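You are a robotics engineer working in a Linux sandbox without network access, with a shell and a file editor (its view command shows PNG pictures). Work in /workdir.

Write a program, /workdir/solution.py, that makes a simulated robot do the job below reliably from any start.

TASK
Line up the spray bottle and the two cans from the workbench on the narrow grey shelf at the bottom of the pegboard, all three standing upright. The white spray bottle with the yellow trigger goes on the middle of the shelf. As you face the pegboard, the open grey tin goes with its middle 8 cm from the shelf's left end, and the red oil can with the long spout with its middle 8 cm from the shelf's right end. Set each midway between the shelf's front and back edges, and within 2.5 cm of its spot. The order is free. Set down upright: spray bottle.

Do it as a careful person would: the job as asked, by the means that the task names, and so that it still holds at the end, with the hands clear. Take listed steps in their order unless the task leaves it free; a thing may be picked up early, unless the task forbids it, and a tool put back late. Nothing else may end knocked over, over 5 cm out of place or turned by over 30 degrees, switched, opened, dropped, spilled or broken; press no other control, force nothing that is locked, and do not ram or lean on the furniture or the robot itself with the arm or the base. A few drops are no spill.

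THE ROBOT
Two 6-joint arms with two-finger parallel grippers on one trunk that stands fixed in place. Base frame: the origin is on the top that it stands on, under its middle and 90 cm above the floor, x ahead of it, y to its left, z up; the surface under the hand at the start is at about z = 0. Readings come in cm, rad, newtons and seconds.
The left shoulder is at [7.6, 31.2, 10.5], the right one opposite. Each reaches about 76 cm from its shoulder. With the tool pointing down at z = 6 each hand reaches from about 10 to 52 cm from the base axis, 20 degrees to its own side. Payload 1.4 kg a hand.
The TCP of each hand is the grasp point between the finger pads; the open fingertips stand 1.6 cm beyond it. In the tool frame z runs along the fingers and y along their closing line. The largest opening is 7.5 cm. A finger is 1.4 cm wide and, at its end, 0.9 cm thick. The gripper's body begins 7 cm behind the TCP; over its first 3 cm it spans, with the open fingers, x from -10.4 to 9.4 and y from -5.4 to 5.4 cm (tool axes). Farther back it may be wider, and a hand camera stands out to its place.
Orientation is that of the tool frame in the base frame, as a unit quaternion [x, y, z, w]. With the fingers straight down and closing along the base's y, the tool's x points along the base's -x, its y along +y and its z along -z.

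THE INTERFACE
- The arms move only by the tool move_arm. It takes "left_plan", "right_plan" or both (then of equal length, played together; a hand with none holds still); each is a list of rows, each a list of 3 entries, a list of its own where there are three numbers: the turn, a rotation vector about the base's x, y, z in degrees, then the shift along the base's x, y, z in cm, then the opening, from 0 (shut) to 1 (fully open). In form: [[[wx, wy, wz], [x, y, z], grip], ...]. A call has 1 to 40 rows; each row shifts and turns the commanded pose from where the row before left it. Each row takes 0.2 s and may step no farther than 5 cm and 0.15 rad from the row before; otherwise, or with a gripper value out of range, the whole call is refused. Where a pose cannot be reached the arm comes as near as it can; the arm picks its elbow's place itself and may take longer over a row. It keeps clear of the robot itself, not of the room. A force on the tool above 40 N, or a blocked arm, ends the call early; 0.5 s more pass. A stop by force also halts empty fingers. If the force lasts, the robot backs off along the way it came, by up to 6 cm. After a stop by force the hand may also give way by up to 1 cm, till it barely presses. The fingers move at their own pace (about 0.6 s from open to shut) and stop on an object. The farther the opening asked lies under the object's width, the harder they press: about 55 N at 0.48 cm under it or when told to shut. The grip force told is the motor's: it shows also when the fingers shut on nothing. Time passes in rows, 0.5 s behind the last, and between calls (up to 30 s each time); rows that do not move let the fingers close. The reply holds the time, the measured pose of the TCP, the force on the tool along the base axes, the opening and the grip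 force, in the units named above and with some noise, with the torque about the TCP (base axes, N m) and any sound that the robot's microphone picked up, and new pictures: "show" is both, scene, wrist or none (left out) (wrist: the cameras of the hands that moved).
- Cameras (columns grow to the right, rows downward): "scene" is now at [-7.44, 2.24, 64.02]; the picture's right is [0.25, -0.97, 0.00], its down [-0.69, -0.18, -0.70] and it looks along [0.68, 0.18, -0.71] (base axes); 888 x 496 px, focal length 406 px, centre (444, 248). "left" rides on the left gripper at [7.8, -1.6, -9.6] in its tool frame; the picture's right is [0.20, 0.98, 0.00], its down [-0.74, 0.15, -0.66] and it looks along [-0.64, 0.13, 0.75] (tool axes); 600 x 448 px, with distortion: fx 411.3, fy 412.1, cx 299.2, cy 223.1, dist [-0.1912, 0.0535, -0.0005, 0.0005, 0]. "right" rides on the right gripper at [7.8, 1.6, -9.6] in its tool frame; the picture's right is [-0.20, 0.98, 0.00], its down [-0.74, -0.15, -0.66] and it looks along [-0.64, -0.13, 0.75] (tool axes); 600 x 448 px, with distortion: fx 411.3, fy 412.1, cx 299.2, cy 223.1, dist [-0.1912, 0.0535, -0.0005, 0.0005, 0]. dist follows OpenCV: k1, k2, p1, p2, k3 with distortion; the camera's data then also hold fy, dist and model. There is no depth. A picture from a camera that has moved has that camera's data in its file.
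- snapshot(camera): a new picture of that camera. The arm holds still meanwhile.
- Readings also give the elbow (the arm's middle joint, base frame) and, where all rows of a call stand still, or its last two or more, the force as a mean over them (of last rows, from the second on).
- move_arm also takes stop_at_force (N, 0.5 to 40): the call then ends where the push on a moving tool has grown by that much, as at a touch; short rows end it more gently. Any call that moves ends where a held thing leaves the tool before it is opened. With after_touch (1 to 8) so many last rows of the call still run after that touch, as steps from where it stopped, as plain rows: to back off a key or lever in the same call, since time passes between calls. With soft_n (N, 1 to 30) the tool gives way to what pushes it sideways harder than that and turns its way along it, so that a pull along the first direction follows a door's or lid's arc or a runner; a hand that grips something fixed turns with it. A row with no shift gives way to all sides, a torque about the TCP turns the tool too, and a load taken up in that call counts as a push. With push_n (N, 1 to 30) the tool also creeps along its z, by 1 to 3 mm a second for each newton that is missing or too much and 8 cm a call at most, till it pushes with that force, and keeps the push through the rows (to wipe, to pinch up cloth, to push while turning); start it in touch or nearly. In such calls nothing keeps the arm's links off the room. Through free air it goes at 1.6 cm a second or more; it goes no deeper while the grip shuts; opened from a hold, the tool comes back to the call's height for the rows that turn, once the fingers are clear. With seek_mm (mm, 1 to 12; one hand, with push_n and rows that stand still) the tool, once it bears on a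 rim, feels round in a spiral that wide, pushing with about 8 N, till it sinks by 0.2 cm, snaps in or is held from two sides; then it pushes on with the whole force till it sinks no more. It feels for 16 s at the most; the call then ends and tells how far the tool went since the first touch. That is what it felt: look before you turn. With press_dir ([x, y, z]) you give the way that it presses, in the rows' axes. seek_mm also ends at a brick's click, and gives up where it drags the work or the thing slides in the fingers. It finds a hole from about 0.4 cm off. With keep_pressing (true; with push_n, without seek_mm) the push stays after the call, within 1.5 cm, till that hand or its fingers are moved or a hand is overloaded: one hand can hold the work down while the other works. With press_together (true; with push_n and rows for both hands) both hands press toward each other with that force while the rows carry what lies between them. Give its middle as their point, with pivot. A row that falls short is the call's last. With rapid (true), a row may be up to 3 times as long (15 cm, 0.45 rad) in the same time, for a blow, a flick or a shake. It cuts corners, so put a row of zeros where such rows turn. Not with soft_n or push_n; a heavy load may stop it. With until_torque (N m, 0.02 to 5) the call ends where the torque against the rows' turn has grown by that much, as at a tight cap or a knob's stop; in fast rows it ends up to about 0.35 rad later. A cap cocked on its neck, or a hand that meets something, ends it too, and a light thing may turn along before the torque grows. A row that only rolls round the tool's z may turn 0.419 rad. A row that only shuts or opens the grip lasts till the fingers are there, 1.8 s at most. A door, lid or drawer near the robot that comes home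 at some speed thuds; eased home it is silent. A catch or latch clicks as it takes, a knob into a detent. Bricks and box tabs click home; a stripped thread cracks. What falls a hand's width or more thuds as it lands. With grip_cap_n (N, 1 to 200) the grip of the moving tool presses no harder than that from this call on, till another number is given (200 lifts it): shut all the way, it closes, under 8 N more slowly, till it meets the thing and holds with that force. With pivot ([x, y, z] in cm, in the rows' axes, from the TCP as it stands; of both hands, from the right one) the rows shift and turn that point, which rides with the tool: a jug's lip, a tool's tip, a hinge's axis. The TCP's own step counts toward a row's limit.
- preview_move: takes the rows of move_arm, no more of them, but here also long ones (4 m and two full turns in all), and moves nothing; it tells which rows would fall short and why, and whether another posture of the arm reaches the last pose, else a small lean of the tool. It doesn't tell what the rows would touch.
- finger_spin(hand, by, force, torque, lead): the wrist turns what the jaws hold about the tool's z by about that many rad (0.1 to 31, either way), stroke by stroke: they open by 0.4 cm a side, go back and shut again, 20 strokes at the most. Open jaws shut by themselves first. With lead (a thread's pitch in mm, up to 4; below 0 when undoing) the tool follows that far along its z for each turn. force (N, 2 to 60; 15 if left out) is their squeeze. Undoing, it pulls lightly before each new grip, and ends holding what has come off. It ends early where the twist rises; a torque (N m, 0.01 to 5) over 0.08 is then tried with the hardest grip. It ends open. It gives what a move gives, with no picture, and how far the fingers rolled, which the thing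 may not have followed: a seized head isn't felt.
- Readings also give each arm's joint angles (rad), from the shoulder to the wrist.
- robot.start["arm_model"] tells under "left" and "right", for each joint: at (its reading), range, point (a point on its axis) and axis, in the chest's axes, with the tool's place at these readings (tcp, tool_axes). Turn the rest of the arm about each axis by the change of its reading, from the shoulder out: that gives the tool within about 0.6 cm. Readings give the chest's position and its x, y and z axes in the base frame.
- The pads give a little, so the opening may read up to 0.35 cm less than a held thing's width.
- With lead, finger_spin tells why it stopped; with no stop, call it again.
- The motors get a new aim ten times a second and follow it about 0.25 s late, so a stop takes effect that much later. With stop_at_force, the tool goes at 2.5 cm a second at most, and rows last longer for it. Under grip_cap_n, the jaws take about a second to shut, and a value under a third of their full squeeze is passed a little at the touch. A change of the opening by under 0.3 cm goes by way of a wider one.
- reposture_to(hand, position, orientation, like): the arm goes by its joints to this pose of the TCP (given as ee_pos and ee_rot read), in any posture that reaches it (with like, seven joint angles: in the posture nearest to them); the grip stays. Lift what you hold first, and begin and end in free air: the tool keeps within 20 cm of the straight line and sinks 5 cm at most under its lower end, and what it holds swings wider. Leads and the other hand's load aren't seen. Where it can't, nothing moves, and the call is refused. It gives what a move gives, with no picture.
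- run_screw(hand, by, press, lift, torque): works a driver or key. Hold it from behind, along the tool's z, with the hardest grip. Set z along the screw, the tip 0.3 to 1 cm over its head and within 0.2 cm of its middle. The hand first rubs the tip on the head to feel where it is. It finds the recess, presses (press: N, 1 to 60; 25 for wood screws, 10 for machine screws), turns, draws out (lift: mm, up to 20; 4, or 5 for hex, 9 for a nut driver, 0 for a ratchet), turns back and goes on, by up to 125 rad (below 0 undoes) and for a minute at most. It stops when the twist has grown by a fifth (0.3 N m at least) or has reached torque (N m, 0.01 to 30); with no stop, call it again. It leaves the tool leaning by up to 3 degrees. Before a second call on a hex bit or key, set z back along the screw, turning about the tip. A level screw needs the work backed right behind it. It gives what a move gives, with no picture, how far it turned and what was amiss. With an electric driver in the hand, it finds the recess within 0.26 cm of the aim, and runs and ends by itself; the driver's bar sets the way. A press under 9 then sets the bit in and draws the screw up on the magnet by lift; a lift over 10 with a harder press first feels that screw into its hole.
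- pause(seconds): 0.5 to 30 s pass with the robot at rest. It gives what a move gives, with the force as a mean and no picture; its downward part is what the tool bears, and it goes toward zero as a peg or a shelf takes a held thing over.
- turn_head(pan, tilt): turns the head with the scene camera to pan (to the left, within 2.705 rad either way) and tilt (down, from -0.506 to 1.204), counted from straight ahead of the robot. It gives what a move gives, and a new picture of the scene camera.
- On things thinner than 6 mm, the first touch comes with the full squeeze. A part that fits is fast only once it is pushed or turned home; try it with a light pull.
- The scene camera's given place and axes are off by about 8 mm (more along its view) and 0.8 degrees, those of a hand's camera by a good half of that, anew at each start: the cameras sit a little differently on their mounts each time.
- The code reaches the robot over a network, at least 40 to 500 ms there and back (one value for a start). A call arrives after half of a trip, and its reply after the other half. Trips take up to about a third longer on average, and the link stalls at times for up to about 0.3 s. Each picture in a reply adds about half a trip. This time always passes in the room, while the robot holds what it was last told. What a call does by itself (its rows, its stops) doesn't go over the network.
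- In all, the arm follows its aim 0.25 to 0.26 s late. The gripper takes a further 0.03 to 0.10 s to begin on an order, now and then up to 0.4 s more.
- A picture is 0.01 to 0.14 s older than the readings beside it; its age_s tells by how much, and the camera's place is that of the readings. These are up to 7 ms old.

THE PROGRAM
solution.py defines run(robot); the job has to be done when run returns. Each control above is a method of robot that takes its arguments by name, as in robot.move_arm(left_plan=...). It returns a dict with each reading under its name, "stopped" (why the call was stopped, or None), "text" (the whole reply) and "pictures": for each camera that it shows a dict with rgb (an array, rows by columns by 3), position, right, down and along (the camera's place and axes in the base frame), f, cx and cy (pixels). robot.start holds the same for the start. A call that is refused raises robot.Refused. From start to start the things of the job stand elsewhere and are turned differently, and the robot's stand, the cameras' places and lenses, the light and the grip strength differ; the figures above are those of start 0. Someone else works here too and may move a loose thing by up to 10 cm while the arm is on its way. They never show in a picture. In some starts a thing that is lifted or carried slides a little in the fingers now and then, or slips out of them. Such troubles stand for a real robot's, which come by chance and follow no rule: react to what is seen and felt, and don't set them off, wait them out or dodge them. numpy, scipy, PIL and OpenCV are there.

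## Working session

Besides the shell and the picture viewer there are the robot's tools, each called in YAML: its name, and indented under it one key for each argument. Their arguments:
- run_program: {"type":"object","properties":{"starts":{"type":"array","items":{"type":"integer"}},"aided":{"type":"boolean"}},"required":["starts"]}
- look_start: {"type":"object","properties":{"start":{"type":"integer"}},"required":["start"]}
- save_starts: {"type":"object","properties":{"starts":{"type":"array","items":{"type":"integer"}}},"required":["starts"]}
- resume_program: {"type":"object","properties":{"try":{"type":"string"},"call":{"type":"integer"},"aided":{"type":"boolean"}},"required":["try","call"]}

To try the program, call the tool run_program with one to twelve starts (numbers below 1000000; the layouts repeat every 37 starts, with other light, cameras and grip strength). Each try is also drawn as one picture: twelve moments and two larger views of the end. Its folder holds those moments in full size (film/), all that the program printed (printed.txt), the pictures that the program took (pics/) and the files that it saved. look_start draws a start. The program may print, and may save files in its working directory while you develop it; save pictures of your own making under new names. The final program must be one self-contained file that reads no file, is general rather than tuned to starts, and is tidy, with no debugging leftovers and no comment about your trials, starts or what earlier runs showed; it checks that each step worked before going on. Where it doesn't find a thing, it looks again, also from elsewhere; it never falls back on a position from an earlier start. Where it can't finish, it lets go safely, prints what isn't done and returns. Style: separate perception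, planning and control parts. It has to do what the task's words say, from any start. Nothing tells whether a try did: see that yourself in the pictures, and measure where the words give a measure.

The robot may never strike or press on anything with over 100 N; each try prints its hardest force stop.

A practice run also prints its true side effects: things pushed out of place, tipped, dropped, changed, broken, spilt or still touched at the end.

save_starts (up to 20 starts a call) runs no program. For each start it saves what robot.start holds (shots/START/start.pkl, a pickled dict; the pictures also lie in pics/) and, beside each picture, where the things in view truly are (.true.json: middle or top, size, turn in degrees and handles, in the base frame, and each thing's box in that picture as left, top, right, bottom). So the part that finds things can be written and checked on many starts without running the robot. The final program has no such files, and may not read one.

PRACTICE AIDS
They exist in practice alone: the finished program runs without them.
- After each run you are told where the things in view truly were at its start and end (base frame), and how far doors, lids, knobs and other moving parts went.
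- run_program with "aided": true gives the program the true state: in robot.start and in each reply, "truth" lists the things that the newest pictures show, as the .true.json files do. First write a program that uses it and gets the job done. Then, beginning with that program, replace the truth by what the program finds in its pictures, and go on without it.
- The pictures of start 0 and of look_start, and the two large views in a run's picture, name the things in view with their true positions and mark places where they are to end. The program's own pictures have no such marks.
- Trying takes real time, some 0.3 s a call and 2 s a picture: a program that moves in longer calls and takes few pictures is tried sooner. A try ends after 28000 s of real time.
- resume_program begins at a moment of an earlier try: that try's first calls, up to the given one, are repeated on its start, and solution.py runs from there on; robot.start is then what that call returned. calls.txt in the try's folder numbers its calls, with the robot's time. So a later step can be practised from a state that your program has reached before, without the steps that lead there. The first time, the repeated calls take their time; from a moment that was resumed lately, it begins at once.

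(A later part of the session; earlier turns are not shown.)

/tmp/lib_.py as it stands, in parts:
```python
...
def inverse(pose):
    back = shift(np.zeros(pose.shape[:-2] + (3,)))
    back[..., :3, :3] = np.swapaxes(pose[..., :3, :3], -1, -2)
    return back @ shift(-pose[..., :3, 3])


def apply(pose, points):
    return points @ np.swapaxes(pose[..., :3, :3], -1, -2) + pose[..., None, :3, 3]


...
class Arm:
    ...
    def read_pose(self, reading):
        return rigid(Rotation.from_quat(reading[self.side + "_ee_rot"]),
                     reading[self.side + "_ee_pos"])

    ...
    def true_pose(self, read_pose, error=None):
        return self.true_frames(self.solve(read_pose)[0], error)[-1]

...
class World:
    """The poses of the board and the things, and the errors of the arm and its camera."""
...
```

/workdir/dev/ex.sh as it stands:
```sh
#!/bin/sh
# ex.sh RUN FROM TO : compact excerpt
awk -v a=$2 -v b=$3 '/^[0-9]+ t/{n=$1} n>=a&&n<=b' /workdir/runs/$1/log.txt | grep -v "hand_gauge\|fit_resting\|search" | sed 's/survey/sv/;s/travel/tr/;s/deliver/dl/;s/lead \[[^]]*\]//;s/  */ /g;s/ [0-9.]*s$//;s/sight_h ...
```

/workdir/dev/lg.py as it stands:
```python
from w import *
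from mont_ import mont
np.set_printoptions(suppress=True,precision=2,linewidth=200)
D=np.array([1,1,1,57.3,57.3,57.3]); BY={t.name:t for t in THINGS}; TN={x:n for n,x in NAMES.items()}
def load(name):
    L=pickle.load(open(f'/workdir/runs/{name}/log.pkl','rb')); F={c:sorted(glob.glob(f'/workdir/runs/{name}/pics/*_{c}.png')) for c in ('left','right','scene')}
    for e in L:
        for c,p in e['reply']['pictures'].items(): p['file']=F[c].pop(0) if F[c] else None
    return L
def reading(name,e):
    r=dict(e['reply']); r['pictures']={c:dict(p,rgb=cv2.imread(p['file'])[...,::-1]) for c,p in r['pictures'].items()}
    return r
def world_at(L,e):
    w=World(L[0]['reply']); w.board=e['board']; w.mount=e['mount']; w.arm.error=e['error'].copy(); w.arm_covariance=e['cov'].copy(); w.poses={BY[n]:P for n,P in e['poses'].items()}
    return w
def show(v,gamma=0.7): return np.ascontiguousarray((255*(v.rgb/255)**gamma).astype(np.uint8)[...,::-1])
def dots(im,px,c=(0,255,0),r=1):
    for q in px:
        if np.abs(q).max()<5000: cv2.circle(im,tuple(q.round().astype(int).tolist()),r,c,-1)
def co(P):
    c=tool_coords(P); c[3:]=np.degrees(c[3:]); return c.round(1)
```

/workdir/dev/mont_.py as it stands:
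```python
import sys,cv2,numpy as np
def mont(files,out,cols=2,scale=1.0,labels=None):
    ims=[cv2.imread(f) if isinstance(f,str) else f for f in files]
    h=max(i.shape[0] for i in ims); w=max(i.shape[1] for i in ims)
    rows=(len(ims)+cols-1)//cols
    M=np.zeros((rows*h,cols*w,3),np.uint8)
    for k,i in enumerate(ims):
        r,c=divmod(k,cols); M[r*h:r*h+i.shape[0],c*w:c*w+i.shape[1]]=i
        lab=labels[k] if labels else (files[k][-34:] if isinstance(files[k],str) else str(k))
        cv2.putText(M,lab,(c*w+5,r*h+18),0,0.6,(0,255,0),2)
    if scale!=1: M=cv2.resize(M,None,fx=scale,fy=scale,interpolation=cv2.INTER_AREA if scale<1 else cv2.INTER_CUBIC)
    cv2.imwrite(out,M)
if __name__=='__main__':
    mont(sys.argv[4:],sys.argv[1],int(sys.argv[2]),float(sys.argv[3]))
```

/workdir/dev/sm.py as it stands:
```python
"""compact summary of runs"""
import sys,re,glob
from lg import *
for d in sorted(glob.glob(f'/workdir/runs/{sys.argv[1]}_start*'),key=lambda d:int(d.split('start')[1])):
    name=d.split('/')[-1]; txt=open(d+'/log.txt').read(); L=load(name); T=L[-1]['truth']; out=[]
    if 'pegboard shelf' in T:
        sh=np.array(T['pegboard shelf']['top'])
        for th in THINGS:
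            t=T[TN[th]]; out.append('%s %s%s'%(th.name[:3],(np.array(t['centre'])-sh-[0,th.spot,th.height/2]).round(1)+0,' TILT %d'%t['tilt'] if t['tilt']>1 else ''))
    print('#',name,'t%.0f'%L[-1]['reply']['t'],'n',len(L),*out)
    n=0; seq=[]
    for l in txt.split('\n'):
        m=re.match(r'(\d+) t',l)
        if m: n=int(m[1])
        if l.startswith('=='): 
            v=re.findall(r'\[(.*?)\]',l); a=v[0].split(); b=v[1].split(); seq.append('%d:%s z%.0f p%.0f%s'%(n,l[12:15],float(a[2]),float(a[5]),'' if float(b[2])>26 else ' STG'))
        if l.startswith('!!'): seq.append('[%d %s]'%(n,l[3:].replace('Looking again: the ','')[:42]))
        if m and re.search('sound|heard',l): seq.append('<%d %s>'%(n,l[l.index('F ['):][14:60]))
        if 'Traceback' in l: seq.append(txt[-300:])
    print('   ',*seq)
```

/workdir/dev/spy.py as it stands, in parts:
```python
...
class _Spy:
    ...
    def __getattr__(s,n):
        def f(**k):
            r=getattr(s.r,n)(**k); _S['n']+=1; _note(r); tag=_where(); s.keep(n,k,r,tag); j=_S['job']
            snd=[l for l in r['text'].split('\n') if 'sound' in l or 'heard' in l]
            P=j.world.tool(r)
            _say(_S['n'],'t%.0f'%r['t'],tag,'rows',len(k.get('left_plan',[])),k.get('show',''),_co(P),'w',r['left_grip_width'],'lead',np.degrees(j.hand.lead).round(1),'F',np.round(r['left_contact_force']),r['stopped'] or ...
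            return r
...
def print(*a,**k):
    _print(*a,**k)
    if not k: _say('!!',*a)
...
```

run_program:
  starts: [5,29,32,1,11,12]
  aided: true

```text
start 5: the program ran to its end; ended at 414 s after 201 calls; force stops 0; side effects: none; picture: runs/022_start5/film.png
truly, at the start (base frame, cm): degreaser spray bottle middle [50.5, 12.5, 11.2], turned 0.0 degrees; pegboard shelf top [52.7, 22.0, 25.8], turned -90.0 degrees; nut tin middle [36.0, 28.8, 3.0], turned 85.0 degrees; oil can middle [51.6, 1.0, 9.4], turned 17.0 degrees; clogged sanding disc middle [30.0, -29.5, 0.1], turned -60.0 degrees; bench scale middle [47.3, -45.0, 0.9], turned -90.0 degrees; degreaser spray bottle trigger middle [47.4, 12.5, 18.0], turned to -0.0 degrees (shut 0.0, open 20.0); ink pad lid middle [36.6, -63.9, 0.2], turned to 180.0 degrees (shut 0.0, open 180.0); blue backing pad middle [47.3, -42.0, 55.0], turned 30.0 degrees; ink pad middle [36.6, -71.0, 0.7], turned 0.0 degrees
truly, at the end (base frame, cm): degreaser spray bottle middle [52.0, 21.9, 37.0], turned 6.0 degrees; pegboard shelf top [52.7, 22.0, 25.8], turned -90.0 degrees; nut tin middle [52.8, 37.9, 28.8], turned 143.0 degrees; oil can middle [52.7, 6.1, 35.2], turned 69.0 degrees; clogged sanding disc middle [30.0, -29.5, 0.1], turned -60.0 degrees; bench scale middle [47.3, -45.0, 0.9], turned -90.0 degrees; degreaser spray bottle trigger middle [49.0, 21.6, 43.8], turned to -0.0 degrees (shut 0.0, open 20.0); masking tape middle [55.2, 53.8, 61.8], turned 79.0 degrees
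truly, parts that move: degreaser spray bottle trigger turns from 0 (shut) to 20 (open) degrees: -0 at the start, -0 to -0 on the way, -0 at the end; ink pad lid turns from 0 (shut) to 180 (open) degrees: 180 at the start, 180 to 180 on the way, 180 at the end; socket switch turns from -7 (shut) to 7 (open) degrees: -7 at the start, -7 to -7 on the way, -7 at the end; second socket switch turns from -7 (shut) to 7 (open) degrees: 7 at the start, 7 to 7 on the way, 7 at the end
Looking again: the spray bottle has slid in the fingers.
Looking again: the grey tin has slid in the fingers.

start 29: the program ran to its end; ended at 335 s after 166 calls; force stops 0; side effects: none; picture: runs/022_start29/film.png
truly, at the start (base frame, cm): degreaser spray bottle middle [48.5, 8.7, 11.2], turned 0.0 degrees; pegboard shelf top [52.7, 27.0, 25.8], turned -90.0 degrees; nut tin middle [41.3, 32.5, 3.0], turned 1.0 degrees; oil can middle [33.9, -8.0, 9.4], turned -83.0 degrees; clogged sanding disc middle [30.0, -24.5, 0.1], turned -60.0 degrees; bench scale middle [47.3, -40.0, 0.9], turned -90.0 degrees; bench scale tare button middle [38.7, -45.5, 1.9], slid to -0.0 (shut 0.0, open 0.2); socket switch middle [58.4, -45.5, 18.7], turned to -7.0 degrees (shut -7.0, open 7.0); degreaser spray bottle trigger middle [45.4, 8.7, 18.0], turned to -0.0 degrees (shut 0.0, open 20.0); rubber stamp middle [26.8, -63.0, 3.9], turned -90.0 degrees; ink pad middle [36.6, -66.0, 0.7], turned 0.0 degrees; blue backing pad middle [47.3, -37.0, 55.0], turned 30.0 degrees
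truly, at the end (base frame, cm): degreaser spray bottle middle [52.3, 27.2, 37.0], turned 0.0 degrees; pegboard shelf top [52.7, 27.0, 25.8], turned -90.0 degrees; nut tin middle [52.8, 42.9, 28.8], turned 11.0 degrees; oil can middle [53.0, 10.9, 35.2], turned -13.0 degrees; clogged sanding disc middle [30.0, -24.5, 0.1], turned -60.0 degrees; bench scale middle [47.3, -40.0, 0.9], turned -90.0 degrees; bench scale tare button middle [38.7, -45.5, 1.9], slid to -0.0 (shut 0.0, open 0.2); socket switch middle [58.4, -45.5, 18.7], turned to -7.0 degrees (shut -7.0, open 7.0); degreaser spray bottle trigger middle [49.3, 27.2, 43.8], turned to -0.0 degrees (shut 0.0, open 20.0); blue backing pad middle [47.3, -37.0, 55.0], turned 30.0 degrees; masking tape middle [55.2, 58.8, 61.8], turned 79.0 degrees
truly, parts that move: bench scale tare button slides from 0 (shut) to 2 (open) mm: -0 at the start, -0 to -0 on the way, -0 at the end; socket switch turns from -7 (shut) to 7 (open) degrees: -7 at the start, -7 to -7 on the way, -7 at the end; degreaser spray bottle trigger turns from 0 (shut) to 20 (open) degrees: -0 at the start, -0 to -0 on the way, -0 at the end; second socket switch turns from -7 (shut) to 7 (open) degrees: 7 at the start, 7 to 7 on the way, 7 at the end
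Looking again: the grey tin is not where it was thought to be.

start 32: the program ran to its end; ended at 924 s after 347 calls; force stops 0; side effects: tub was dropped, not set down; picture: runs/022_start32/film.png
truly, at the start (base frame, cm): degreaser spray bottle middle [48.2, 9.2, 11.2], turned 0.0 degrees; pegboard shelf top [52.7, 27.0, 25.8], turned -90.0 degrees; nut tin middle [33.3, 24.2, 3.0], turned 8.0 degrees; oil can middle [41.2, -6.2, 9.4], turned -84.0 degrees; clogged sanding disc middle [30.0, -24.5, 0.1], turned -60.0 degrees; bench scale middle [47.3, -40.0, 0.9], turned -90.0 degrees; bench scale tare button middle [38.7, -45.5, 1.9], slid to -0.0 (shut 0.0, open 0.2); socket switch middle [58.4, -45.5, 18.7], turned to -7.0 degrees (shut -7.0, open 7.0); degreaser spray bottle trigger middle [45.1, 9.2, 18.0], turned to -0.0 degrees (shut 0.0, open 20.0); blue backing pad middle [47.3, -37.0, 55.0], turned 30.0 degrees
truly, at the end (base frame, cm): degreaser spray bottle middle [52.1, 27.1, 37.0], turned 0.0 degrees; pegboard shelf top [52.7, 27.0, 25.8], turned -90.0 degrees; oil can middle [52.8, 10.8, 35.2], turned -60.0 degrees; clogged sanding disc middle [30.0, -24.5, 0.1], turned -60.0 degrees; bench scale middle [47.3, -40.0, 0.9], turned -90.0 degrees; bench scale tare button middle [38.7, -45.5, 1.9], slid to -0.0 (shut 0.0, open 0.2); degreaser spray bottle trigger middle [49.0, 27.1, 43.8], turned to -0.0 degrees (shut 0.0, open 20.0); socket switch middle [58.4, -45.5, 18.7], turned to -7.0 degrees (shut -7.0, open 7.0); second socket switch middle [58.4, -48.5, 18.7], turned to 7.0 degrees (shut -7.0, open 7.0); spanner middle [55.8, 10.6, 57.2], turned 168.0 degrees; masking tape middle [55.2, 58.8, 61.8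], turned 79.0 degrees
truly, parts that move: bench scale tare button slides from 0 (shut) to 2 (open) mm: -0 at the start, -0 to -0 on the way, -0 at the end; socket switch turns from -7 (shut) to 7 (open) degrees: -7 at the start, -7 to -7 on the way, -7 at the end; degreaser spray bottle trigger turns from 0 (shut) to 20 (open) degrees: -0 at the start, -0 to -0 on the way, -0 at the end; second socket switch turns from -7 (shut) to 7 (open) degrees: 7 at the start, 7 to 7 on the way, 7 at the end; ink pad lid turns from 0 (shut) to 180 (open) degrees: 180 at the start, 180 to 180 on the way, 180 at the end
Looking again: a move ended early (stopped in row 7 (left hand): the held thing left the tool; the commanded pose is now the measured one).
Looking again: the grey tin is not in the fingers.
Looking again: the grey tin is not where it was thought to be.
Looking again: what is left is out of sight or out of reach.
Looking again: what is left is out of sight or out of reach.
Looking again: what is left is out of sight or out of reach.
Looking again: what is left is out of sight or out of reach.
Looking again: what is left is out of sight or out of reach.
Looking again: what is left is out of sight or out of reach.
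Looking again: what is left is out of sight or out of reach.
Looking again: what is left is out of sight or out of reach.
Looking again: what is left is out of sight or out of reach.
Looking again: what is left is out of sight or out of reach.
Looking again: what is left is out of sight or out of reach.
Looking again: what is left is out of sight or out of reach.
Looking again: what is left is out of sight or out of reach.
Looking again: what is left is out of sight or out of reach.
Not done: the grey tin does not stand on its spot.

start 1: the program ran to its end; ended at 330 s after 148 calls; force stops 0; side effects: none; picture: runs/022_start1/film.png
truly, at the start (base frame, cm): degreaser spray bottle middle [31.9, 17.1, 11.2], turned 0.0 degrees; pegboard shelf top [47.7, 32.0, 25.8], turned -90.0 degrees; nut tin middle [44.0, 29.2, 3.0], turned 88.0 degrees; oil can middle [49.3, 7.3, 9.4], turned 174.0 degrees; bench scale middle [42.3, -35.0, 0.9], turned -90.0 degrees; clogged sanding disc middle [25.0, -19.5, 0.1], turned -60.0 degrees; bench scale tare button middle [33.7, -40.5, 1.9], slid to -0.0 (shut 0.0, open 0.2); degreaser spray bottle trigger middle [28.8, 17.1, 18.0], turned to -0.0 degrees (shut 0.0, open 20.0); ink pad lid middle [31.6, -53.9, 0.2], turned to 180.0 degrees (shut 0.0, open 180.0); ink pad middle [31.6, -61.0, 0.7], turned 0.0 degrees; blue backing pad middle [42.3, -32.0, 55.0], turned 30.0 degrees
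truly, at the end (base frame, cm): degreaser spray bottle middle [47.0, 32.1, 37.0], turned -3.0 degrees; pegboard shelf top [47.7, 32.0, 25.8], turned -90.0 degrees; nut tin middle [47.9, 48.2, 28.8], turned 103.0 degrees; oil can middle [47.9, 16.1, 35.2], turned -148.0 degrees; bench scale middle [42.3, -35.0, 0.9], turned -90.0 degrees; clogged sanding disc middle [25.0, -19.5, 0.1], turned -60.0 degrees; bench scale tare button middle [33.7, -40.5, 1.9], slid to -0.0 (shut 0.0, open 0.2); degreaser spray bottle trigger middle [44.0, 32.2, 43.8], turned to -0.0 degrees (shut 0.0, open 20.0); masking tape middle [50.2, 63.8, 61.8], turned 79.0 degrees
truly, parts that move: bench scale tare button slides from 0 (shut) to 2 (open) mm: -0 at the start, -0 to -0 on the way, -0 at the end; degreaser spray bottle trigger turns from 0 (shut) to 20 (open) degrees: -0 at the start, -0 to -0 on the way, -0 at the end; ink pad lid turns from 0 (shut) to 180 (open) degrees: 180 at the start, 180 to 180 on the way, 180 at the end

start 11: the program ran to its end; ended at 300 s after 159 calls; force stops 0; side effects: none; picture: runs/022_start11/film.png
truly, at the start (base frame, cm): degreaser spray bottle middle [37.3, 19.1, 11.2], turned 0.0 degrees; nut tin middle [45.4, 35.8, 3.0], turned -173.0 degrees; oil can middle [49.8, 8.8, 9.4], turned -87.0 degrees; degreaser spray bottle trigger middle [34.2, 19.1, 18.0], turned to -0.0 degrees (shut 0.0, open 20.0); bench scale tare button middle [38.7, -35.5, 1.9], slid to -0.0 (shut 0.0, open 0.2); bench scale middle [47.3, -30.0, 0.9], turned -90.0 degrees; clogged sanding disc middle [30.0, -14.5, 0.1], turned -60.0 degrees; ink pad lid middle [36.6, -48.9, 0.2], turned to 180.0 degrees (shut 0.0, open 180.0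); ink pad middle [36.6, -56.0, 0.7], turned 0.0 degrees; measuring jug middle [47.8, -69.0, 7.3], turned -120.0 degrees; blue backing pad middle [47.3, -27.0, 55.0], turned 30.0 degrees; yellow backing pad middle [47.3, -45.0, 55.0], turned 30.0 degrees
truly, at the end (base frame, cm): degreaser spray bottle middle [52.0, 37.0, 37.0], turned 2.0 degrees; pegboard shelf top [52.7, 37.0, 25.8], turned -90.0 degrees; nut tin middle [52.5, 52.7, 28.8], turned -166.0 degrees; oil can middle [53.1, 20.6, 35.2], turned -149.0 degrees; bench scale tare button middle [38.7, -35.5, 1.9], slid to -0.0 (shut 0.0, open 0.2); bench scale middle [47.3, -30.0, 0.9], turned -90.0 degrees; clogged sanding disc middle [30.0, -14.5, 0.1], turned -60.0 degrees; ink pad lid middle [36.6, -48.9, 0.2], turned to 180.0 degrees (shut 0.0, open 180.0); ink pad middle [36.6, -56.0, 0.7], turned 0.0 degrees; degreaser spray bottle trigger middle [48.9, 36.9, 43.8], turned to -0.0 degrees (shut 0.0, open 20.0); measuring jug middle [47.8, -69.0, 7.3], turned -120.0 degrees; blue backing pad middle [47.3, -27.0, 55.0], turned 30.0 degrees
truly, parts that move: degreaser spray bottle trigger turns from 0 (shut) to 20 (open) degrees: -0 at the start, -0 to -0 on the way, -0 at the end; bench scale tare button slides from 0 (shut) to 2 (open) mm: -0 at the start, -0 to -0 on the way, -0 at the end; ink pad lid turns from 0 (shut) to 180 (open) degrees: 180 at the start, 180 to 180 on the way, 180 at the end
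Looking again: the oil can has slid in the fingers.

start 12: the program ran to its end; ended at 288 s after 144 calls; force stops 0; side effects: none; picture: runs/022_start12/film.png
truly, at the start (base frame, cm): degreaser spray bottle middle [44.8, 29.9, 11.2], turned 0.0 degrees; pegboard shelf top [52.7, 37.0, 25.8], turned -90.0 degrees; nut tin middle [44.1, 41.2, 3.0], turned 86.0 degrees; oil can middle [38.1, 14.9, 9.4], turned -107.0 degrees; bench scale tare button middle [38.7, -35.5, 1.9], slid to -0.0 (shut 0.0, open 0.2); bench scale middle [47.3, -30.0, 0.9], turned -90.0 degrees; clogged sanding disc middle [30.0, -14.5, 0.1], turned -60.0 degrees; ink pad lid middle [36.6, -48.9, 0.2], turned to 180.0 degrees (shut 0.0, open 180.0); ink pad middle [36.6, -56.0, 0.7], turned 0.0 degrees; degreaser spray bottle trigger middle [41.7, 29.9, 18.0], turned to -0.0 degrees (shut 0.0, open 20.0); measuring jug middle [47.8, -69.0, 7.3], turned -120.0 degrees
truly, at the end (base frame, cm): degreaser spray bottle middle [52.0, 37.1, 37.0], turned 4.0 degrees; pegboard shelf top [52.7, 37.0, 25.8], turned -90.0 degrees; nut tin middle [52.3, 52.8, 28.8], turned 104.0 degrees; oil can middle [52.8, 20.9, 35.2], turned -74.0 degrees; bench scale tare button middle [38.7, -35.5, 1.9], slid to -0.0 (shut 0.0, open 0.2); bench scale middle [47.3, -30.0, 0.9], turned -90.0 degrees; socket switch middle [58.4, -35.5, 18.7], turned to -7.0 degrees (shut -7.0, open 7.0); clogged sanding disc middle [30.0, -14.5, 0.1], turned -60.0 degrees; ink pad lid middle [36.6, -48.9, 0.2], turned to 180.0 degrees (shut 0.0, open 180.0); degreaser spray bottle trigger middle [48.9, 36.9, 43.8], turned to -0.0 degrees (shut 0.0, open 20.0); ink pad middle [36.6, -56.0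, 0.7], turned 0.0 degrees; measuring jug middle [47.8, -69.0, 7.3], turned -120.0 degrees; blue backing pad middle [47.3, -27.0, 55.0], turned 30.0 degrees
truly, parts that move: bench scale tare button slides from 0 (shut) to 2 (open) mm: -0 at the start, -0 to -0 on the way, -0 at the end; ink pad lid turns from 0 (shut) to 180 (open) degrees: 180 at the start, 180 to 180 on the way, 180 at the end; degreaser spray bottle trigger turns from 0 (shut) to 20 (open) degrees: -0 at the start, -0 to -0 on the way, -0 at the end; socket switch turns from -7 (shut) to 7 (open) degrees: -7 at the start, -7 to -7 on the way, -7 at the end
```

```bash
cd /workdir/dev; OMP_NUM_THREADS=1 python sm.py 022 | sed 's/\[[0-9]* Looking again: what is left is out of sigh\]//g' | cut -c1-260; ./ex.sh 022_start32 5 42; ./ex.sh 022_start5 20 45
```

```text
# 022_start1 t329 n 149 gre [0.2 0.2 0. ] spr [-0.7  0.1  0.1] oil [0.2 0.1 0.1]
    7:gre z5 p33 57:spr z14 p-0 102:oil z10 p10
# 022_start5 t414 n 202 gre [ 0.1 -0.1  0. ] spr [-0.7 -0.1  0.1] oil [0.  0.1 0.1]
    7:spr z14 p-7 [33 spray bottle has slid in the fingers.] 61:gre z5 p36 [80 grey tin has slid in the fingers.] 99:gre z5 p36 147:oil z10 p10
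# 022_start11 t299 n 160 gre [-0.2 -0.3  0. ] spr [-0.7  0.   0.1] oil [ 0.4 -0.4  0.1]
    7:spr z14 p-0 56:oil z10 p15 [83 oil can has slid in the fingers.] 114:gre z5 p30
# 022_start12 t288 n 145 gre [-0.4 -0.2  0. ] spr [-0.7  0.1  0.1] oil [ 0.1 -0.1  0.1]
    9:spr z14 p-4 53:oil z10 p15 97:gre z5 p27
# 022_start29 t335 n 167 gre [ 0.1 -0.1  0. ] spr [-0.4  0.2  0.1] oil [ 0.3 -0.1  0.1]
    7:spr z14 p-7 52:gre z5 p33 [59 grey tin is not where it was thought to be] 64:gre z5 p33 113:oil z10 p15
# 022_start32 t923 n 348 gre [-38.3  24.7 -75. ] TILT 115 spr [-0.6  0.1  0.1] oil [ 0.1 -0.2  0.1]
    7:spr z14 p-7 56:gre z5 p33 <82 topped in row 7 (left hand): the held thing le> [82 Looking again: a move ended early (stopped] <83 ]  heard: thud, thud> [83 grey tin is not in the fingers.] [85 grey tin is not where it was thought to be] 95:oil z10 p10   
5 t12 advance/sv/tr rows 9 [24.2 48.5 32.9 25.1 -0.3 42.2] w 7.51 F [0. 0. 2.] 
6  calibrate_mount q0.86
7 == transfer spray bottle cost 7 [48.3 9.7 14.2 -0. 0. -7. ] -> [51.6 27.5 40. 0.6 0. -7. ]
8 t20 advance/pick rows 2 [23.3 48.9 32.9 25.8 -2.1 42.2] w 7.51 F [0. 0. 1.] 
9 t23 advance/pick/tr rows 9 [28.1 38.9 27.8 18.8 -1.1 30.1] w 7.51 F [0. 0. 2.] 
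10 11 t28 advance/pick/tr rows 9 [32.9 28.9 22.9 12.3 -0.6 17.4] w 7.51 F [ 0. -0. 1.] 
12 13 t33 advance/pick/tr rows 9 [38. 18.8 17.9 5.9 -0.4 4.6] w 7.51 F [ 2. -1. 1.] 
14 15 t38 advance/pick/tr rows 8 [42.3 9.8 13.5 0.2 0.1 -6.5] w 7.51 F [-1. 3. 2.] 
16  sight spr q0.72 s0.47 err [ 0.16 -0.12 -0.04] tilt 0.0/0 yaw 0 true [48.2, 9.2, 11.2]
17 t42 advance/pick rows 4 [42.1 9.6 13.6 -0.3 0.2 -6.9] w 7.51 F [0. 1. 1.] 
18 t44 advance/pick rows 7 [45. 9.9 14.2 0.2 0.4 -7.3] w 7.51 F [-2. 2. 0.] 
20  sight spr q0.73 s0.38 err [ 0.17 -0.12 -0.05] tilt 0.0/0 yaw 0 true [48.2, 9.2, 11.2]
21 t49 advance/pick rows 6 [48. 9.6 14.1 -0.3 -0.3 -7.1] w 7.51 F [-1. 2. 1.] 
22  sight spr q0.64 s0.36 err [ 0.22 -0.11 -0.05] tilt 0.0/0 yaw 0 true [48.2, 9.2, 11.2]
23 t52 advance/pick rows 2 [48. 9.4 14.1 -0.2 -0.5 -6.9] w 2.85 F [-0. 1. 2.] 
24  H spr q0.65 s0.25 err [ 0.19 -0.16 -0.16] tilt 0.2/1 yaw 1 true [48.2, 9.1, 11.3] ng1 grip [ 0.1 -0.1 -0.1 -0.6 -0.1 -0.7]
25 t57 advance/pick rows 9 [48. 9.5 14.5 -0.2 -0. -6.4] w 2.85 F [-0. -1. -8.] 
27  H spr q0.70 s0.46 err [ 0.25 -0.09 -0.07] tilt 1.0/1 yaw 1 true [48.1, 9.1, 11.7] ng2 grip [ 0.1 -0.1 -0.1 -0.6 -0.1 -0.7]
28 t64 advance/dl/tr rows 9 [38.7 9.2 18.1 -5.9 -0.4 -6.8] w 2.85 F [ 2. -2. -6.] 
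29  H spr q0.70 s0.58 err [ 0.24 -0.22 -0.09] tilt 0.4/1 yaw 1 true [39.0, 9.2, 15.2] ng2 grip [ 0.1 -0.1 -0.1 -0.6 -0.1 -0.7]
30 t70 advance/dl/tr rows 10 [ 34.2 8.7 27. -10.9 -0.4 -6.7] w 2.85 F [ 2. -1. -6.] 
31  H spr q0.56 s0.45 err [ 0.31 -0.21 -0.11] tilt 0.5/1 yaw 1 true [34.2, 8.4, 24.1] ng2 grip [ 0.1 -0.1 -0.1 -0.6 -0.1 -0.7]
32 t75 advance/dl/tr rows 9 [34. 8.7 37.1 -8.1 -0.6 -6.6] w 2.85 F [ 1. 3. -8.] 
33  H spr q0.57 s0.51 err [ 0.33 -0.17 -0.11] tilt 0.2/0 yaw 1 true [34.0, 8.3, 34.3] ng2 grip [ 0.1 -0.1 -0.1 -0.6 -0.1 -0.7]
34 t81 advance/dl/tr rows 10 [37.7 13.5 46. -8.4 -0.6 -7.4] w 2.85 F [ -3. 0. -10.] 
35  H spr q0.49 s0.50 err [ 0.28 -0.26 -0.02] tilt 0.2/0 yaw 1 true [37.7, 13.1, 43.1] ng2 grip [ 0. -0. -0.2 -0.5 -0.1 -0.5]
36 t86 advance/dl/tr rows 10 [41.3 20.5 49.1 1.3 -0.4 -6.9] w 2.85 F [-3. -0. -9.] 
37  H spr q0.47 s0.39 err [ 0.16 -0.12 -0.08] tilt 0.2/0 yaw 1 true [41.6, 20.1, 46.4] ng2 grip [ 0. -0. -0.2 -0.5 -0.1 -0.5]
38 t91 advance/dl/tr rows 9 [42.1 27.3 43.4 0.3 -0.3 -6.8] w 2.85 F [ 1. -1. -3.] 
39  H spr q0.51 s0.56 err [ 0.09 -0.22 -0.02] tilt 0.7/1 yaw 1 true [42.6, 27.2, 40.4] ng2 grip [ 0. -0. -0.2 -0.5 -0.1 -0.5]
40 t99 advance/dl rows 19 [51.7 27.4 43.2 0.1 -0.4 -6.6] w 2.85 F [-4. -1. -8.] 
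42  H spr q0.49 s0.48 err [ 0.09 -0.07 -0.03] tilt 0.1/0 yaw 0 true [52.1, 27.0, 40.7] ng2 grip [ 0. -0. -0.2 -0.5 -0.1 -0.5]
22  sight spr q0.77 s0.36 err [-0.06 0.36 -0.14] tilt 0.1/0 yaw -1 true [50.5, 12.5, 11.2]
23 t48 advance/pick rows 7 [51.4 10.7 14.3 -1.2 0. -7.4] w 7.49 F [-2. 1. 1.] 
26  sight spr q0.60 s0.37 err [-0.12 0.25 -0.2 ] tilt 0.1/0 yaw -1 true [50.5, 12.5, 11.2]
27 t54 advance/pick rows 2 [51.5 10.7 14.1 -0.6 0.1 -7. ] w 2.77 F [-0. -1. 0.] 
28  H spr q0.61 s0.25 err [ 0.01 0.3 -0.21] tilt 0.1/0 yaw -1 true [50.4, 12.5, 11.2] ng1 grip [0.1 0.1 0. 0. 0.1 0.2]
29 t58 advance/pick rows 9 [51.4 10.7 14.5 -0.8 0.4 -6.4] w 2.79 F [ 1. -0. -8.] 
31  H spr q0.58 s0.25 err [0.03 0.3 0.04] tilt 0.6/1 yaw -1 true [50.3, 12.6, 11.5] ng1 grip [0.1 0.1 0. 0. 0.1 0.2]
32 t64 advance/dl/tr rows 9 [43. 11.6 16.7 4.5 0.1 -6.5] w 2.69 F [ 4. -3. -7.] 
33  H spr q0.62 s0.36 err [0.05 0.15 0.23] tilt 6.8/6 yaw -2 true [42.6, 13.7, 12.2] ng2 grip [-0.1 0. 1.1 0.8 7.5 -3.9]
!! Looking again: the spray bottle has slid in the fingers.
34  H spr q0.63 s0.35 err [0.04 0.16 0.22] tilt 6.8/6 yaw -2 true [42.6, 13.7, 12.2] ng2 grip [-0.1 0. 1.1 0.8 7.5 -3.9]
35 t72 advance/dl/tr rows 10 [ 39.4 13.7 23.7 -10. 0.6 -3.8] w 2.69 F [-0. -1. -8.] 
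36  H spr q0.49 s0.45 err [ 0.1 0.2 -0.03] tilt 3.6/3 yaw -2 true [38.5, 15.5, 19.2] ng2 grip [-0.1 0. 1.3 0.6 7.2 -4.5]
37 t77 advance/dl/tr rows 9 [ 37.7 16.3 32.1 -21.9 0.6 -3. ] w 2.69 F [-1. -0. -8.] 
38  H spr q0.53 s0.56 err [ 0.09 0.26 -0.06] tilt 3.3/3 yaw -2 true [36.9, 18.1, 27.8] ng2 grip [-0.1 0. 1.3 0.6 7.2 -4.5]
39 t82 advance/dl/tr rows 9 [ 38.6 17.1 40.5 -16. 0.3 -1.3] w 2.69 F [-1. 1. -8.] 
40  H spr q0.53 s0.50 err [ 0.14 0.2 -0.02] tilt 1.5/1 yaw -1 true [37.6, 19.1, 36.2] ng2 grip [-0.1 0. 1.3 0.6 7.2 -4.5]
41 t86 advance/dl/tr rows 10 [43. 20. 44.4 -0. 0.8 1.2] w 2.69 F [-2. 0. -6.] 
42  H spr q0.36 s0.35 err [ 0.22 0.23 -0.04] tilt 1.1/2 yaw -2 true [41.8, 21.8, 40.2] ng2 grip [-0.1 0. 1.3 0.6 7.2 -4.5]
43 t93 advance/dl rows 20 [52.8 19.9 44.5 -0.1 0.7 0.7] w 2.69 F [-4. 1. -9.] 
45  H spr q0.41 s0.34 err [0.19 0.08 0. ] tilt 0.2/1 yaw -2 true [52.0, 21.9, 40.5] ng2 grip [-0.1 0. 1.3 0.6 7.2 -4.5]
```

View /workdir/runs/022_start32/film.png

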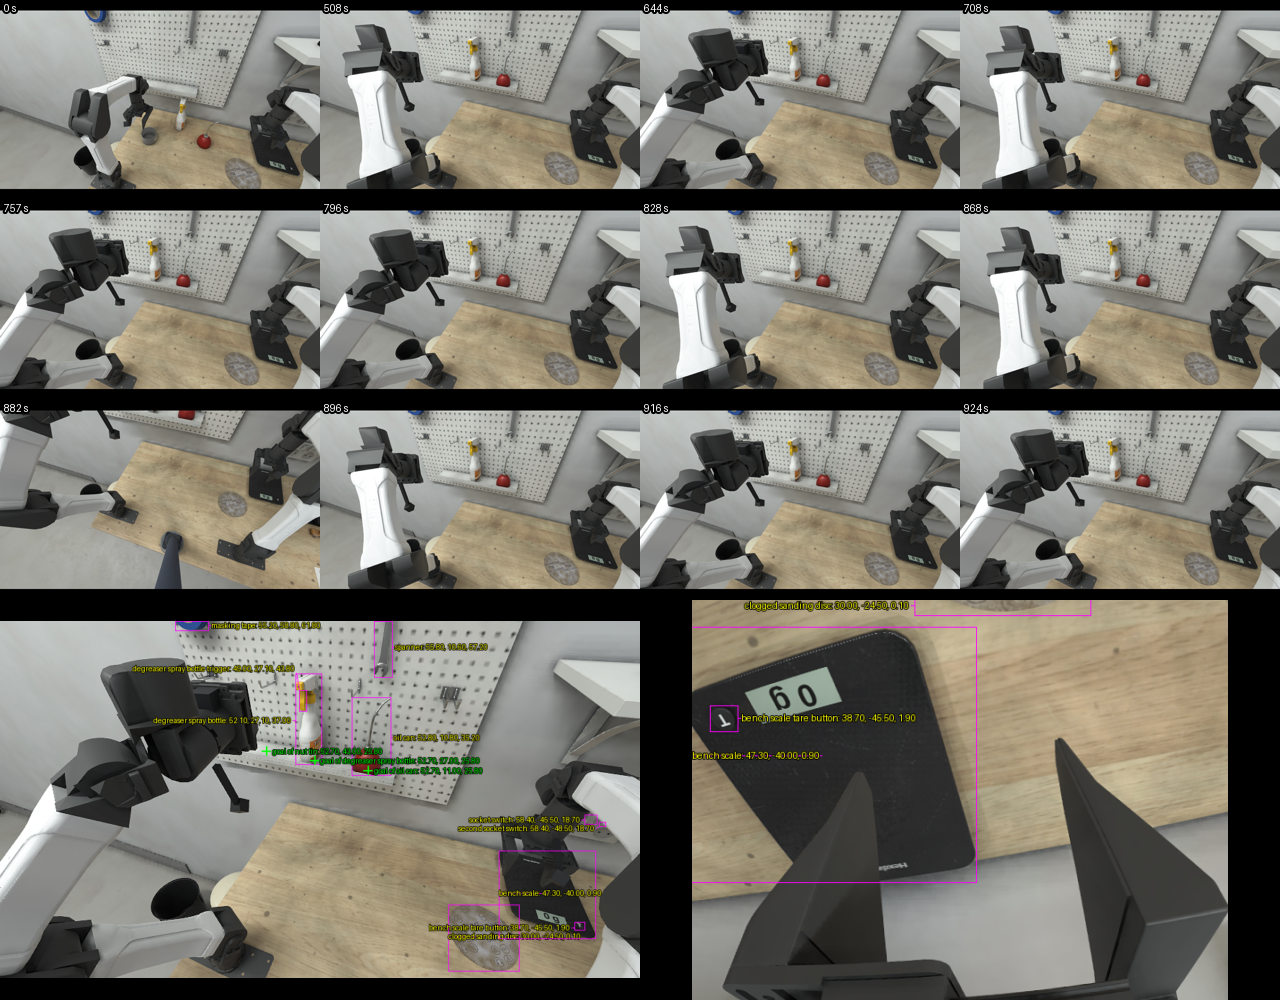

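```bash
cd /workdir/dev; ./ex.sh 022_start32 56 86; ./ex.sh 022_start5 72 100; ./ex.sh 021_start28 18 28
```

```text
56 == transfer grey tin cost 17 [32.7 28.6 4.8 15. 0. 33. ] -> [51.9 47.6 30.6 15.6 0. 33. ]
57 t138 advance/pick rows 2 [24.4 48.7 33.1 24.7 -0.2 41.9] w 4.16 F [2. 0. 3.] 
58 t141 advance/pick/tr rows 7 [27.9 42.5 27.5 25.5 -0.1 45.8] w 4.16 F [-0. 1. -1.] 
59 60 t145 advance/pick/tr rows 8 [30.1 35.9 21.2 18.8 -0.1 45.9] w 4.16 F [1. 0. 1.] 
61 62 t150 advance/pick/tr rows 8 [31.5 29.8 14.9 11.4 0.4 38.9] w 4.16 F [1. 1. 2.] 
63 64 t154 advance/pick/tr rows 7 [28.1 27.3 8.4 14.4 -0.1 33.1] w 4.16 F [1. 1. 1.] 
65  sight gre q0.77 s0.71 err [-0.11 -0.34 0.14] tilt 2.3/0 yaw -8 true [33.3, 24.2, 3.0]
66 t158 advance/pick rows 5 [27.8 27.2 8.4 14.5 0.3 34.7] w 4.16 F [-0. 1. -2.] 
68 t162 advance/pick rows 6 [30. 27.9 6.6 15.3 -0.1 35.6] w 4.16 F [-1. -0. 0.] 
69  sight gre q0.74 s0.67 err [-0.17 -0.24 -0.04] tilt 1.3/0 yaw -8 true [33.3, 24.2, 3.0]
70 t166 advance/pick rows 7 [32.3 28.7 4.8 15.2 -0.1 34.8] w 4.16 F [-1. -1. 2.] 
71  sight gre q0.64 s0.67 err [-0.25 -0.24 -0.04] tilt 0.6/0 yaw -8 true [33.3, 24.2, 3.0]
72 t169 advance/pick rows 2 [32.3 28.7 4.8 14.9 -0.2 34.7] w 0.9 F [-1. -1. 4.] 
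73  H gre q0.65 s0.59 err [-0.18 -0.22 0.05] tilt 0.8/1 yaw -13 true [33.4, 24.7, 3.0] ng1 grip [-0.2 -0.4 -0.1 -1. 2.3 0.4]
74 t173 advance/pick rows 7 [32.5 28.7 7.6 14.6 0. 34.5] w 0.16 F [-1. 0. -4.] 
75  H gre q0.73 s1.22 err [ 0.07 -0.14 -0. ] tilt 1.9/2 yaw -38 true [35.5, 24.9, 3.1] ng2 grip [-2.2 -0.6 2.5 -1.6 0.6 -0.1]
76 t179 advance/dl/tr rows 11 [33.1 28.5 18.6 11.5 0.8 34.6] w 0.2 F [-1. 1. -5.] 
77  H gre q0.75 s1.32 err [ 0.13 -0.09 -0.04] tilt 4.0/5 yaw -39 true [35.6, 24.8, 14.0] ng2 grip [-2.4 -0.6 2.5 -3.2 -0.1 -0.2]
78 t184 advance/dl/tr rows 11 [32.6 33.8 29.3 2. -0.5 32.7] w 0.2 F [ 0. -0. -4.] 
79  H gre q0.85 s1.33 err [ 0.17 -0.25 0.15] tilt 2.4/4 yaw -39 true [34.7, 29.5, 24.9] ng2 grip [-2.4 -0.6 2.5 -3.2 -0.1 -0.2]
80 t190 advance/dl/tr rows 10 [36.9 36.9 36.3 8.9 -0.8 31.7] w 0.2 F [-1. -1. -5.] 
81  H gre q0.88 s1.54 err [-0.05 -0.19 0.03] tilt 4.1/5 yaw -39 true [39.6, 33.0, 31.9] ng2 grip [-2.2 -0.5 2.5 -4.7 -0.7 -0.1]
82 t194 advance/dl/tr rows 11 [38.2 40.8 38.1 9.9 -1.3 30.1] w 0.0 F [1. 1. 4.] stopped in row 7 (left hand): the held thing left the tool; the comman
!! Looking again: a move ended early (stopped in row 7 (left hand): the held thing left the tool; the commanded pose is now the measured one).
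83 !! Looking again: the grey tin is not in the fingers.
84 t198 advance/sv/tr rows 7 [30.9 45.1 35.5 18.4 -0.7 36.5] w 0.0 F [2. 1. 3.] 
85 !! Looking again: the grey tin is not where it was thought to be.
86 t203 advance/sv/tr rows 7 [24.5 48.6 33.1 25.4 -0.1 41.7] w 0.0 F [1. 1. 3.] 
72  sight gre q0.58 s0.69 err [-0.33 0.12 -0.08] tilt 1.1/0 yaw -85 true [36.0, 28.8, 3.0]
73 t153 advance/pick rows 7 [37.2 30.7 4.7 -0.5 -0.2 37.3] w 4.21 F [-3. 0. -1.] 
74  sight gre q0.72 s0.59 err [-0.33 0.19 -0.16] tilt 0.7/0 yaw -85 true [36.0, 28.8, 3.0]
75 t156 advance/pick rows 2 [37.3 30.8 4.8 -0.5 -0.5 36.9] w 0.94 F [-1. -0. 4.] 
76  H gre q0.67 s0.53 err [-0.34 0.29 -0.13] tilt 0.8/1 yaw -88 true [36.3, 28.9, 3.0] ng1 grip [-0.3 -0.2 0.1 0.2 1.2 -0.1]
77 t160 advance/pick rows 8 [37.2 30.8 6.9 -0.3 -0.6 37. ] w 0.7 F [-2. -0. -3.] 
78  H gre q0.62 s0.56 err [-0.22 0.24 -0.15] tilt 4.2/6 yaw -93 true [36.6, 28.9, 5.0] ng1 grip [-0.6 -0.1 0.3 -0.7 5.2 -0.3]
79 t165 advance/dl/tr rows 10 [36.4 29.4 14.6 -0.6 -0.2 36.5] w 0.36 F [-0. 0. -3.] 
80  H gre q0.83 s1.41 err [ 0.21 0.28 -0.16] tilt 18.5/19 yaw -106 true [37.1, 27.5, 11.7] ng2 grip [-1.3 0.1 1.6 -0.3 18.7 -0.3]
!! Looking again: the grey tin has slid in the fingers.
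81  H gre q0.83 s1.41 err [ 0.22 0.29 -0.13] tilt 18.5/19 yaw -106 true [37.1, 27.5, 11.7] ng2 grip [-1.3 0.1 1.6 -0.3 18.7 -0.3]
82 t173 advance/dl/tr rows 10 [39.4 27.8 8.7 14.3 -0.2 54.9] w 0.3 F [-2. 1. -3.] 
83  H gre q0.70 s1.29 err [ 0.11 0.23 -0.49] tilt 1.5/2 yaw -104 true [40.0, 26.0, 5.7] ng2 grip [-1.2 0. 1.7 -0.4 20.4 -0.3]
84 t177 advance/dl rows 6 [39.3 27.8 7.2 14.6 0.3 56.6] w 0.29 F [0. 1. 1.] 
87  H gre q0.73 s0.65 err [ 0.06 0.34 -0.53] tilt 0.4/1 yaw -104 true [40.3, 25.8, 4.6] ng1 grip [-1.2 0. 1.7 -0.4 20.4 -0.3]
88 t184 advance/dl rows 6 [39.6 27.8 6.7 15.3 -0.6 56.6] w 0.29 F [ 0. -0. -1.] 
89 t185 advance/dl rows 5 [39.2 27.8 6. 15. -0.2 56.9] w 0.29 F [ 1. -0. 2.] 
90  H gre q0.75 s0.66 err [-0.02 0.35 -0.51] tilt 0.6/0 yaw -105 true [39.9, 25.9, 3.0] ng1 grip [-1.2 0. 1.7 -0.4 20.4 -0.3]
91 t188 advance/dl/release rows 2 [39.3 27.8 6. 15.2 -0.3 56.9] w 4.19 F [-3. 1. -1.] 
92 t191 advance/sv/rise/back_out rows 11 [36.2 26.9 10.8 14.7 -0.5 56.6] w 4.19 F [ 1. 1. -2.] 
93 t195 advance/sv/rise rows 17 [36.2 26.9 27.2 14.8 -0.7 56. ] w 4.19 F [-2. 0. -4.] 
94 t198 advance/sv/tr rows 8 [31.8 34.8 29.1 14.5 -0.8 50.9] w 4.19 F [ 2. -2. 1.] 
95 96 t202 advance/sv/tr rows 7 [28.2 41.7 31.1 13.7 -0.6 46. ] w 4.19 F [-1. -2. -2.] 
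97 98 t206 advance/sv/tr rows 7 [24.3 48.5 32.9 13.3 0.2 41.7] w 4.19 F [ 0. -2. -2.] 
99 == transfer grey tin cost 15 [41.7 27.9 4.8 0.3 0. 36. ] -> [53.6 39.9 30.6 14.4 0. 36. ]
100 t208 advance/pick rows 2 [24.3 48.4 32.7 13.1 -0.4 41.8] w 4.19 F [ 0. -2. -1.] 
18 t38 advance/pick rows 6 [ 29.1 29.7 4.8 -45. -0.5 36.9] w 4.2 F [-1. 0. 2.] 
19  sight gre q0.70 s0.42 err [ 0.24 -0.05 -0.06] tilt 0.6/0 yaw -172 true [26.1, 27.7, 3.0]
20 t41 advance/pick rows 2 [ 29.2 29.7 4.8 -45.1 -0.4 37.1] w 0.96 F [-2. 0. 5.] 
21  H gre q0.69 s0.34 err [ 0.03 0.12 -0.1 ] tilt 0.7/0 yaw -175 true [26.4, 27.6, 3.0] ng1 grip [-0.3 0.1 0. -0.2 1. -0.1]
22 t44 advance/pick rows 7 [ 29.2 29.8 7.1 -45.2 -0.2 37.3] w 0.91 F [-0. -1. -4.] 
23  H gre q0.72 s0.35 err [ 0.08 0.13 -0.1 ] tilt 2.0/2 yaw -176 true [26.4, 27.7, 5.2] ng1 grip [-0.3 0.1 0.1 -0.2 2.8 -0.1]
24 t50 advance/dl/tr rows 11 [ 31.6 27.9 16.4 -24.1 -0.4 36.7] w 0.0 F [ 0. -0. 1.] stopped in row 11 (left hand): the held thing left the tool; the c
!! Looking again: a move ended early (stopped in row 11 (left hand): the held thing left the tool; the commanded pose is now the measured one).
25 !! Looking again: the grey tin is not in the fingers.
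26 t54 advance/sv/rise rows 11 [ 31.6 27.8 27. -24.2 -0.3 36.4] w 0.0 F [-1. -1. -3.] 
27 t57 advance/sv/tr rows 7 [29.1 35. 29. -8.5 -0.2 38.3] w 0.0 F [1. 0. 2.] 
28 !! Looking again: the grey tin is not where it was thought to be.
```

```bash
cd /workdir/dev; cat > p13.py <<'E'
from lg import *
for d in sorted(glob.glob('/workdir/runs/01[3-9]_start*')+glob.glob('/workdir/runs/02*_start*')):
    try: L=pickle.load(open(d+'/log.pkl','rb'))
    except Exception: continue
    a=World(L[0]['reply']).arm; ev=[]; prev=None
    for k,e in enumerate(L[1:],1):
        if e.get('grip') is None or not e.get('thing'): prev=None; t0=None; continue
        r=e['reply']; T=a.read_pose(r); th=BY[e['thing']]
        if prev is None: t0=r['t']; z0=T[2,3]; prev=(None,r['left_grip_width'])
        t=e['truth'].get(TN[th])
        if r['stopped'] and 'left the tool' in r['stopped']:
            ev.append('OUT %s dt%.0f dz%.0f w%.2f'%(th.name[:3],r['t']-t0,T[2,3]-z0,prev[1])); continue
        if t and t['n']==e['n'] and r['left_grip_width']>0.1:
            T=a.true_pose(T,e['error']); rel=apply(inverse(T),np.array([t['centre']]))[0]
            if prev[0] is not None and np.linalg.norm(rel-prev[0])>0.7: ev.append('sl %s %.1f dt%.0f dz%.0f w%.2f>%.2f'%(th.name[:3],np.linalg.norm(rel-prev[0]),r['t']-t0,T[2,3]-z0,prev[1],r['left_grip_width']))
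            prev=(rel,r['left_grip_width'])
    ev=[x for x in ev if x.startswith('OUT') or abs(float(x.split('w')[-1].split('>')[0])-float(x.split('>')[1]))>0.03 or float(x.split()[2])>1.0]
    if ev: print(d.split('/')[-1].replace('start',''),*ev,sep=' | ')
E
OMP_NUM_THREADS=1 python p13.py | cut -c1-330
```

```text
013_12 | OUT spr dt10 dz6 w2.39
013_14 | sl gre 0.9 dt4 dz3 w1.30>0.77 | sl gre 1.6 dt12 dz11 w0.77>0.41 | sl gre 0.7 dt4 dz3 w1.07>0.75 | OUT gre dt53 dz3 w0.54 | sl gre 2.1 dt4 dz3 w1.27>0.29
014_0 | sl gre 1.0 dt3 dz0 w1.18>0.71
014_13 | sl gre 1.0 dt4 dz3 w1.30>0.84 | sl gre 0.7 dt32 dz1 w0.84>4.18
015_1 | OUT spr dt12 dz14 w2.38
015_11 | OUT gre dt11 dz17 w0.85 | OUT spr dt5 dz4 w2.38
015_15 | sl gre 1.1 dt3 dz0 w0.88>0.48 | sl gre 0.9 dt23 dz30 w0.37>0.19 | sl spr 4.3 dt4 dz3 w2.42>0.32 | OUT spr dt5 dz4 w0.32 | OUT spr dt9 dz14 w2.39
015_2 | sl gre 0.8 dt44 dz27 w0.75>3.23
015_20 | OUT gre dt9 dz6 w0.83
015_4 | sl gre 1.4 dt9 dz10 w0.88>0.52 | sl gre 0.8 dt29 dz29 w0.52>0.48
016_15 | OUT oil dt25 dz30 w0.45 | sl gre 1.5 dt11 dz9 w0.71>0.25 | sl gre 0.8 dt43 dz12 w0.22>0.18 | sl gre 2.4 dt16 dz20 w0.83>0.82 | sl gre 1.9 dt27 dz30 w0.82>0.82 | sl gre 0.8 dt32 dz30 w0.82>0.61 | sl gre 1.1 dt64 dz26 w0.53>3.25 | OUT spr dt10 dz10 w2.36 | sl oil 1.1 dt8 dz6 w0.46>0.46
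016_25 | sl oil 0.9 dt44 dz26 w0.45>3.16
016_29 | sl gre 0.8 dt49 dz26 w0.68>3.17 | sl oil 1.7 dt4 dz2 w0.46>0.46 | OUT spr dt20 dz16 w2.38
016_32 | OUT spr dt26 dz17 w2.37
018_0 | sl spr 0.8 dt56 dz-11 w2.77>4.39 | sl spr 1.1 dt20 dz12 w2.80>2.80
018_17 | OUT spr dt10 dz8 w2.39
019_1 | sl spr 1.3 dt38 dz-3 w2.37>7.49 | OUT spr dt17 dz17 w2.39
019_10 | sl spr 14.3 dt38 dz1 w2.37>6.29 | sl spr 1.1 dt40 dz1 w6.29>7.46 | sl spr 8.8 dt46 dz1 w7.46>7.50 | sl spr 1.6 dt58 dz0 w7.50>7.50 | sl spr 1.2 dt65 dz-1 w7.50>7.50
019_12 | sl spr 6.8 dt11 dz7 w2.39>0.57 | OUT spr dt12 dz7 w0.57 | sl spr 3.3 dt52 dz27 w2.38>7.31 | sl spr 1.0 dt59 dz26 w7.45>5.99
019_19 | sl spr 15.7 dt40 dz-1 w2.36>7.50 | OUT spr dt16 dz4 w2.76
019_4 | sl spr 1.3 dt40 dz-2 w2.39>7.48
019_8 | sl spr 1.3 dt47 dz-2 w2.38>7.47 | sl spr 1.4 dt11 dz4 w2.85>2.75 | OUT spr dt24 dz5 w2.74
020_1 | sl spr 1.3 dt38 dz-2 w2.39>7.47
020_10 | sl spr 1.4 dt33 dz-1 w2.38>7.49
020_12 | sl spr 3.1 dt34 dz1 w2.39>2.40 | sl spr 10.0 dt36 dz1 w2.40>7.49 | OUT spr dt32 dz9 w1.68
020_19 | sl spr 1.5 dt38 dz-1 w2.37>7.48 | sl spr 1.7 dt4 dz1 w2.40>2.41
020_27 | sl spr 1.7 dt42 dz1 w2.37>7.49 | sl spr 1.2 dt26 dz14 w2.74>2.74
020_8 | sl spr 15.8 dt30 dz-2 w2.40>7.49 | OUT spr dt5 dz3 w2.41
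021_22 | sl spr 2.1 dt4 dz3 w2.37>2.37
021_28 | OUT gre dt10 dz12 w0.91
021_32 | sl oil 1.3 dt4 dz2 w0.45>0.43 | sl spr 2.1 dt4 dz2 w2.39>2.37
022_1 | sl gre 0.9 dt65 dz25 w0.64>3.22
022_11 | sl oil 7.5 dt17 dz21 w0.49>0.50 | sl oil 1.3 dt27 dz33 w0.50>0.46 | sl gre 0.8 dt42 dz26 w0.81>3.23
022_12 | sl gre 0.7 dt49 dz27 w0.53>3.22
022_32 | sl gre 3.3 dt4 dz3 w0.90>0.16 | OUT gre dt25 dz33 w0.20
022_5 | sl spr 1.7 dt11 dz1 w2.79>2.69 | sl gre 1.6 dt9 dz8 w0.70>0.36
```

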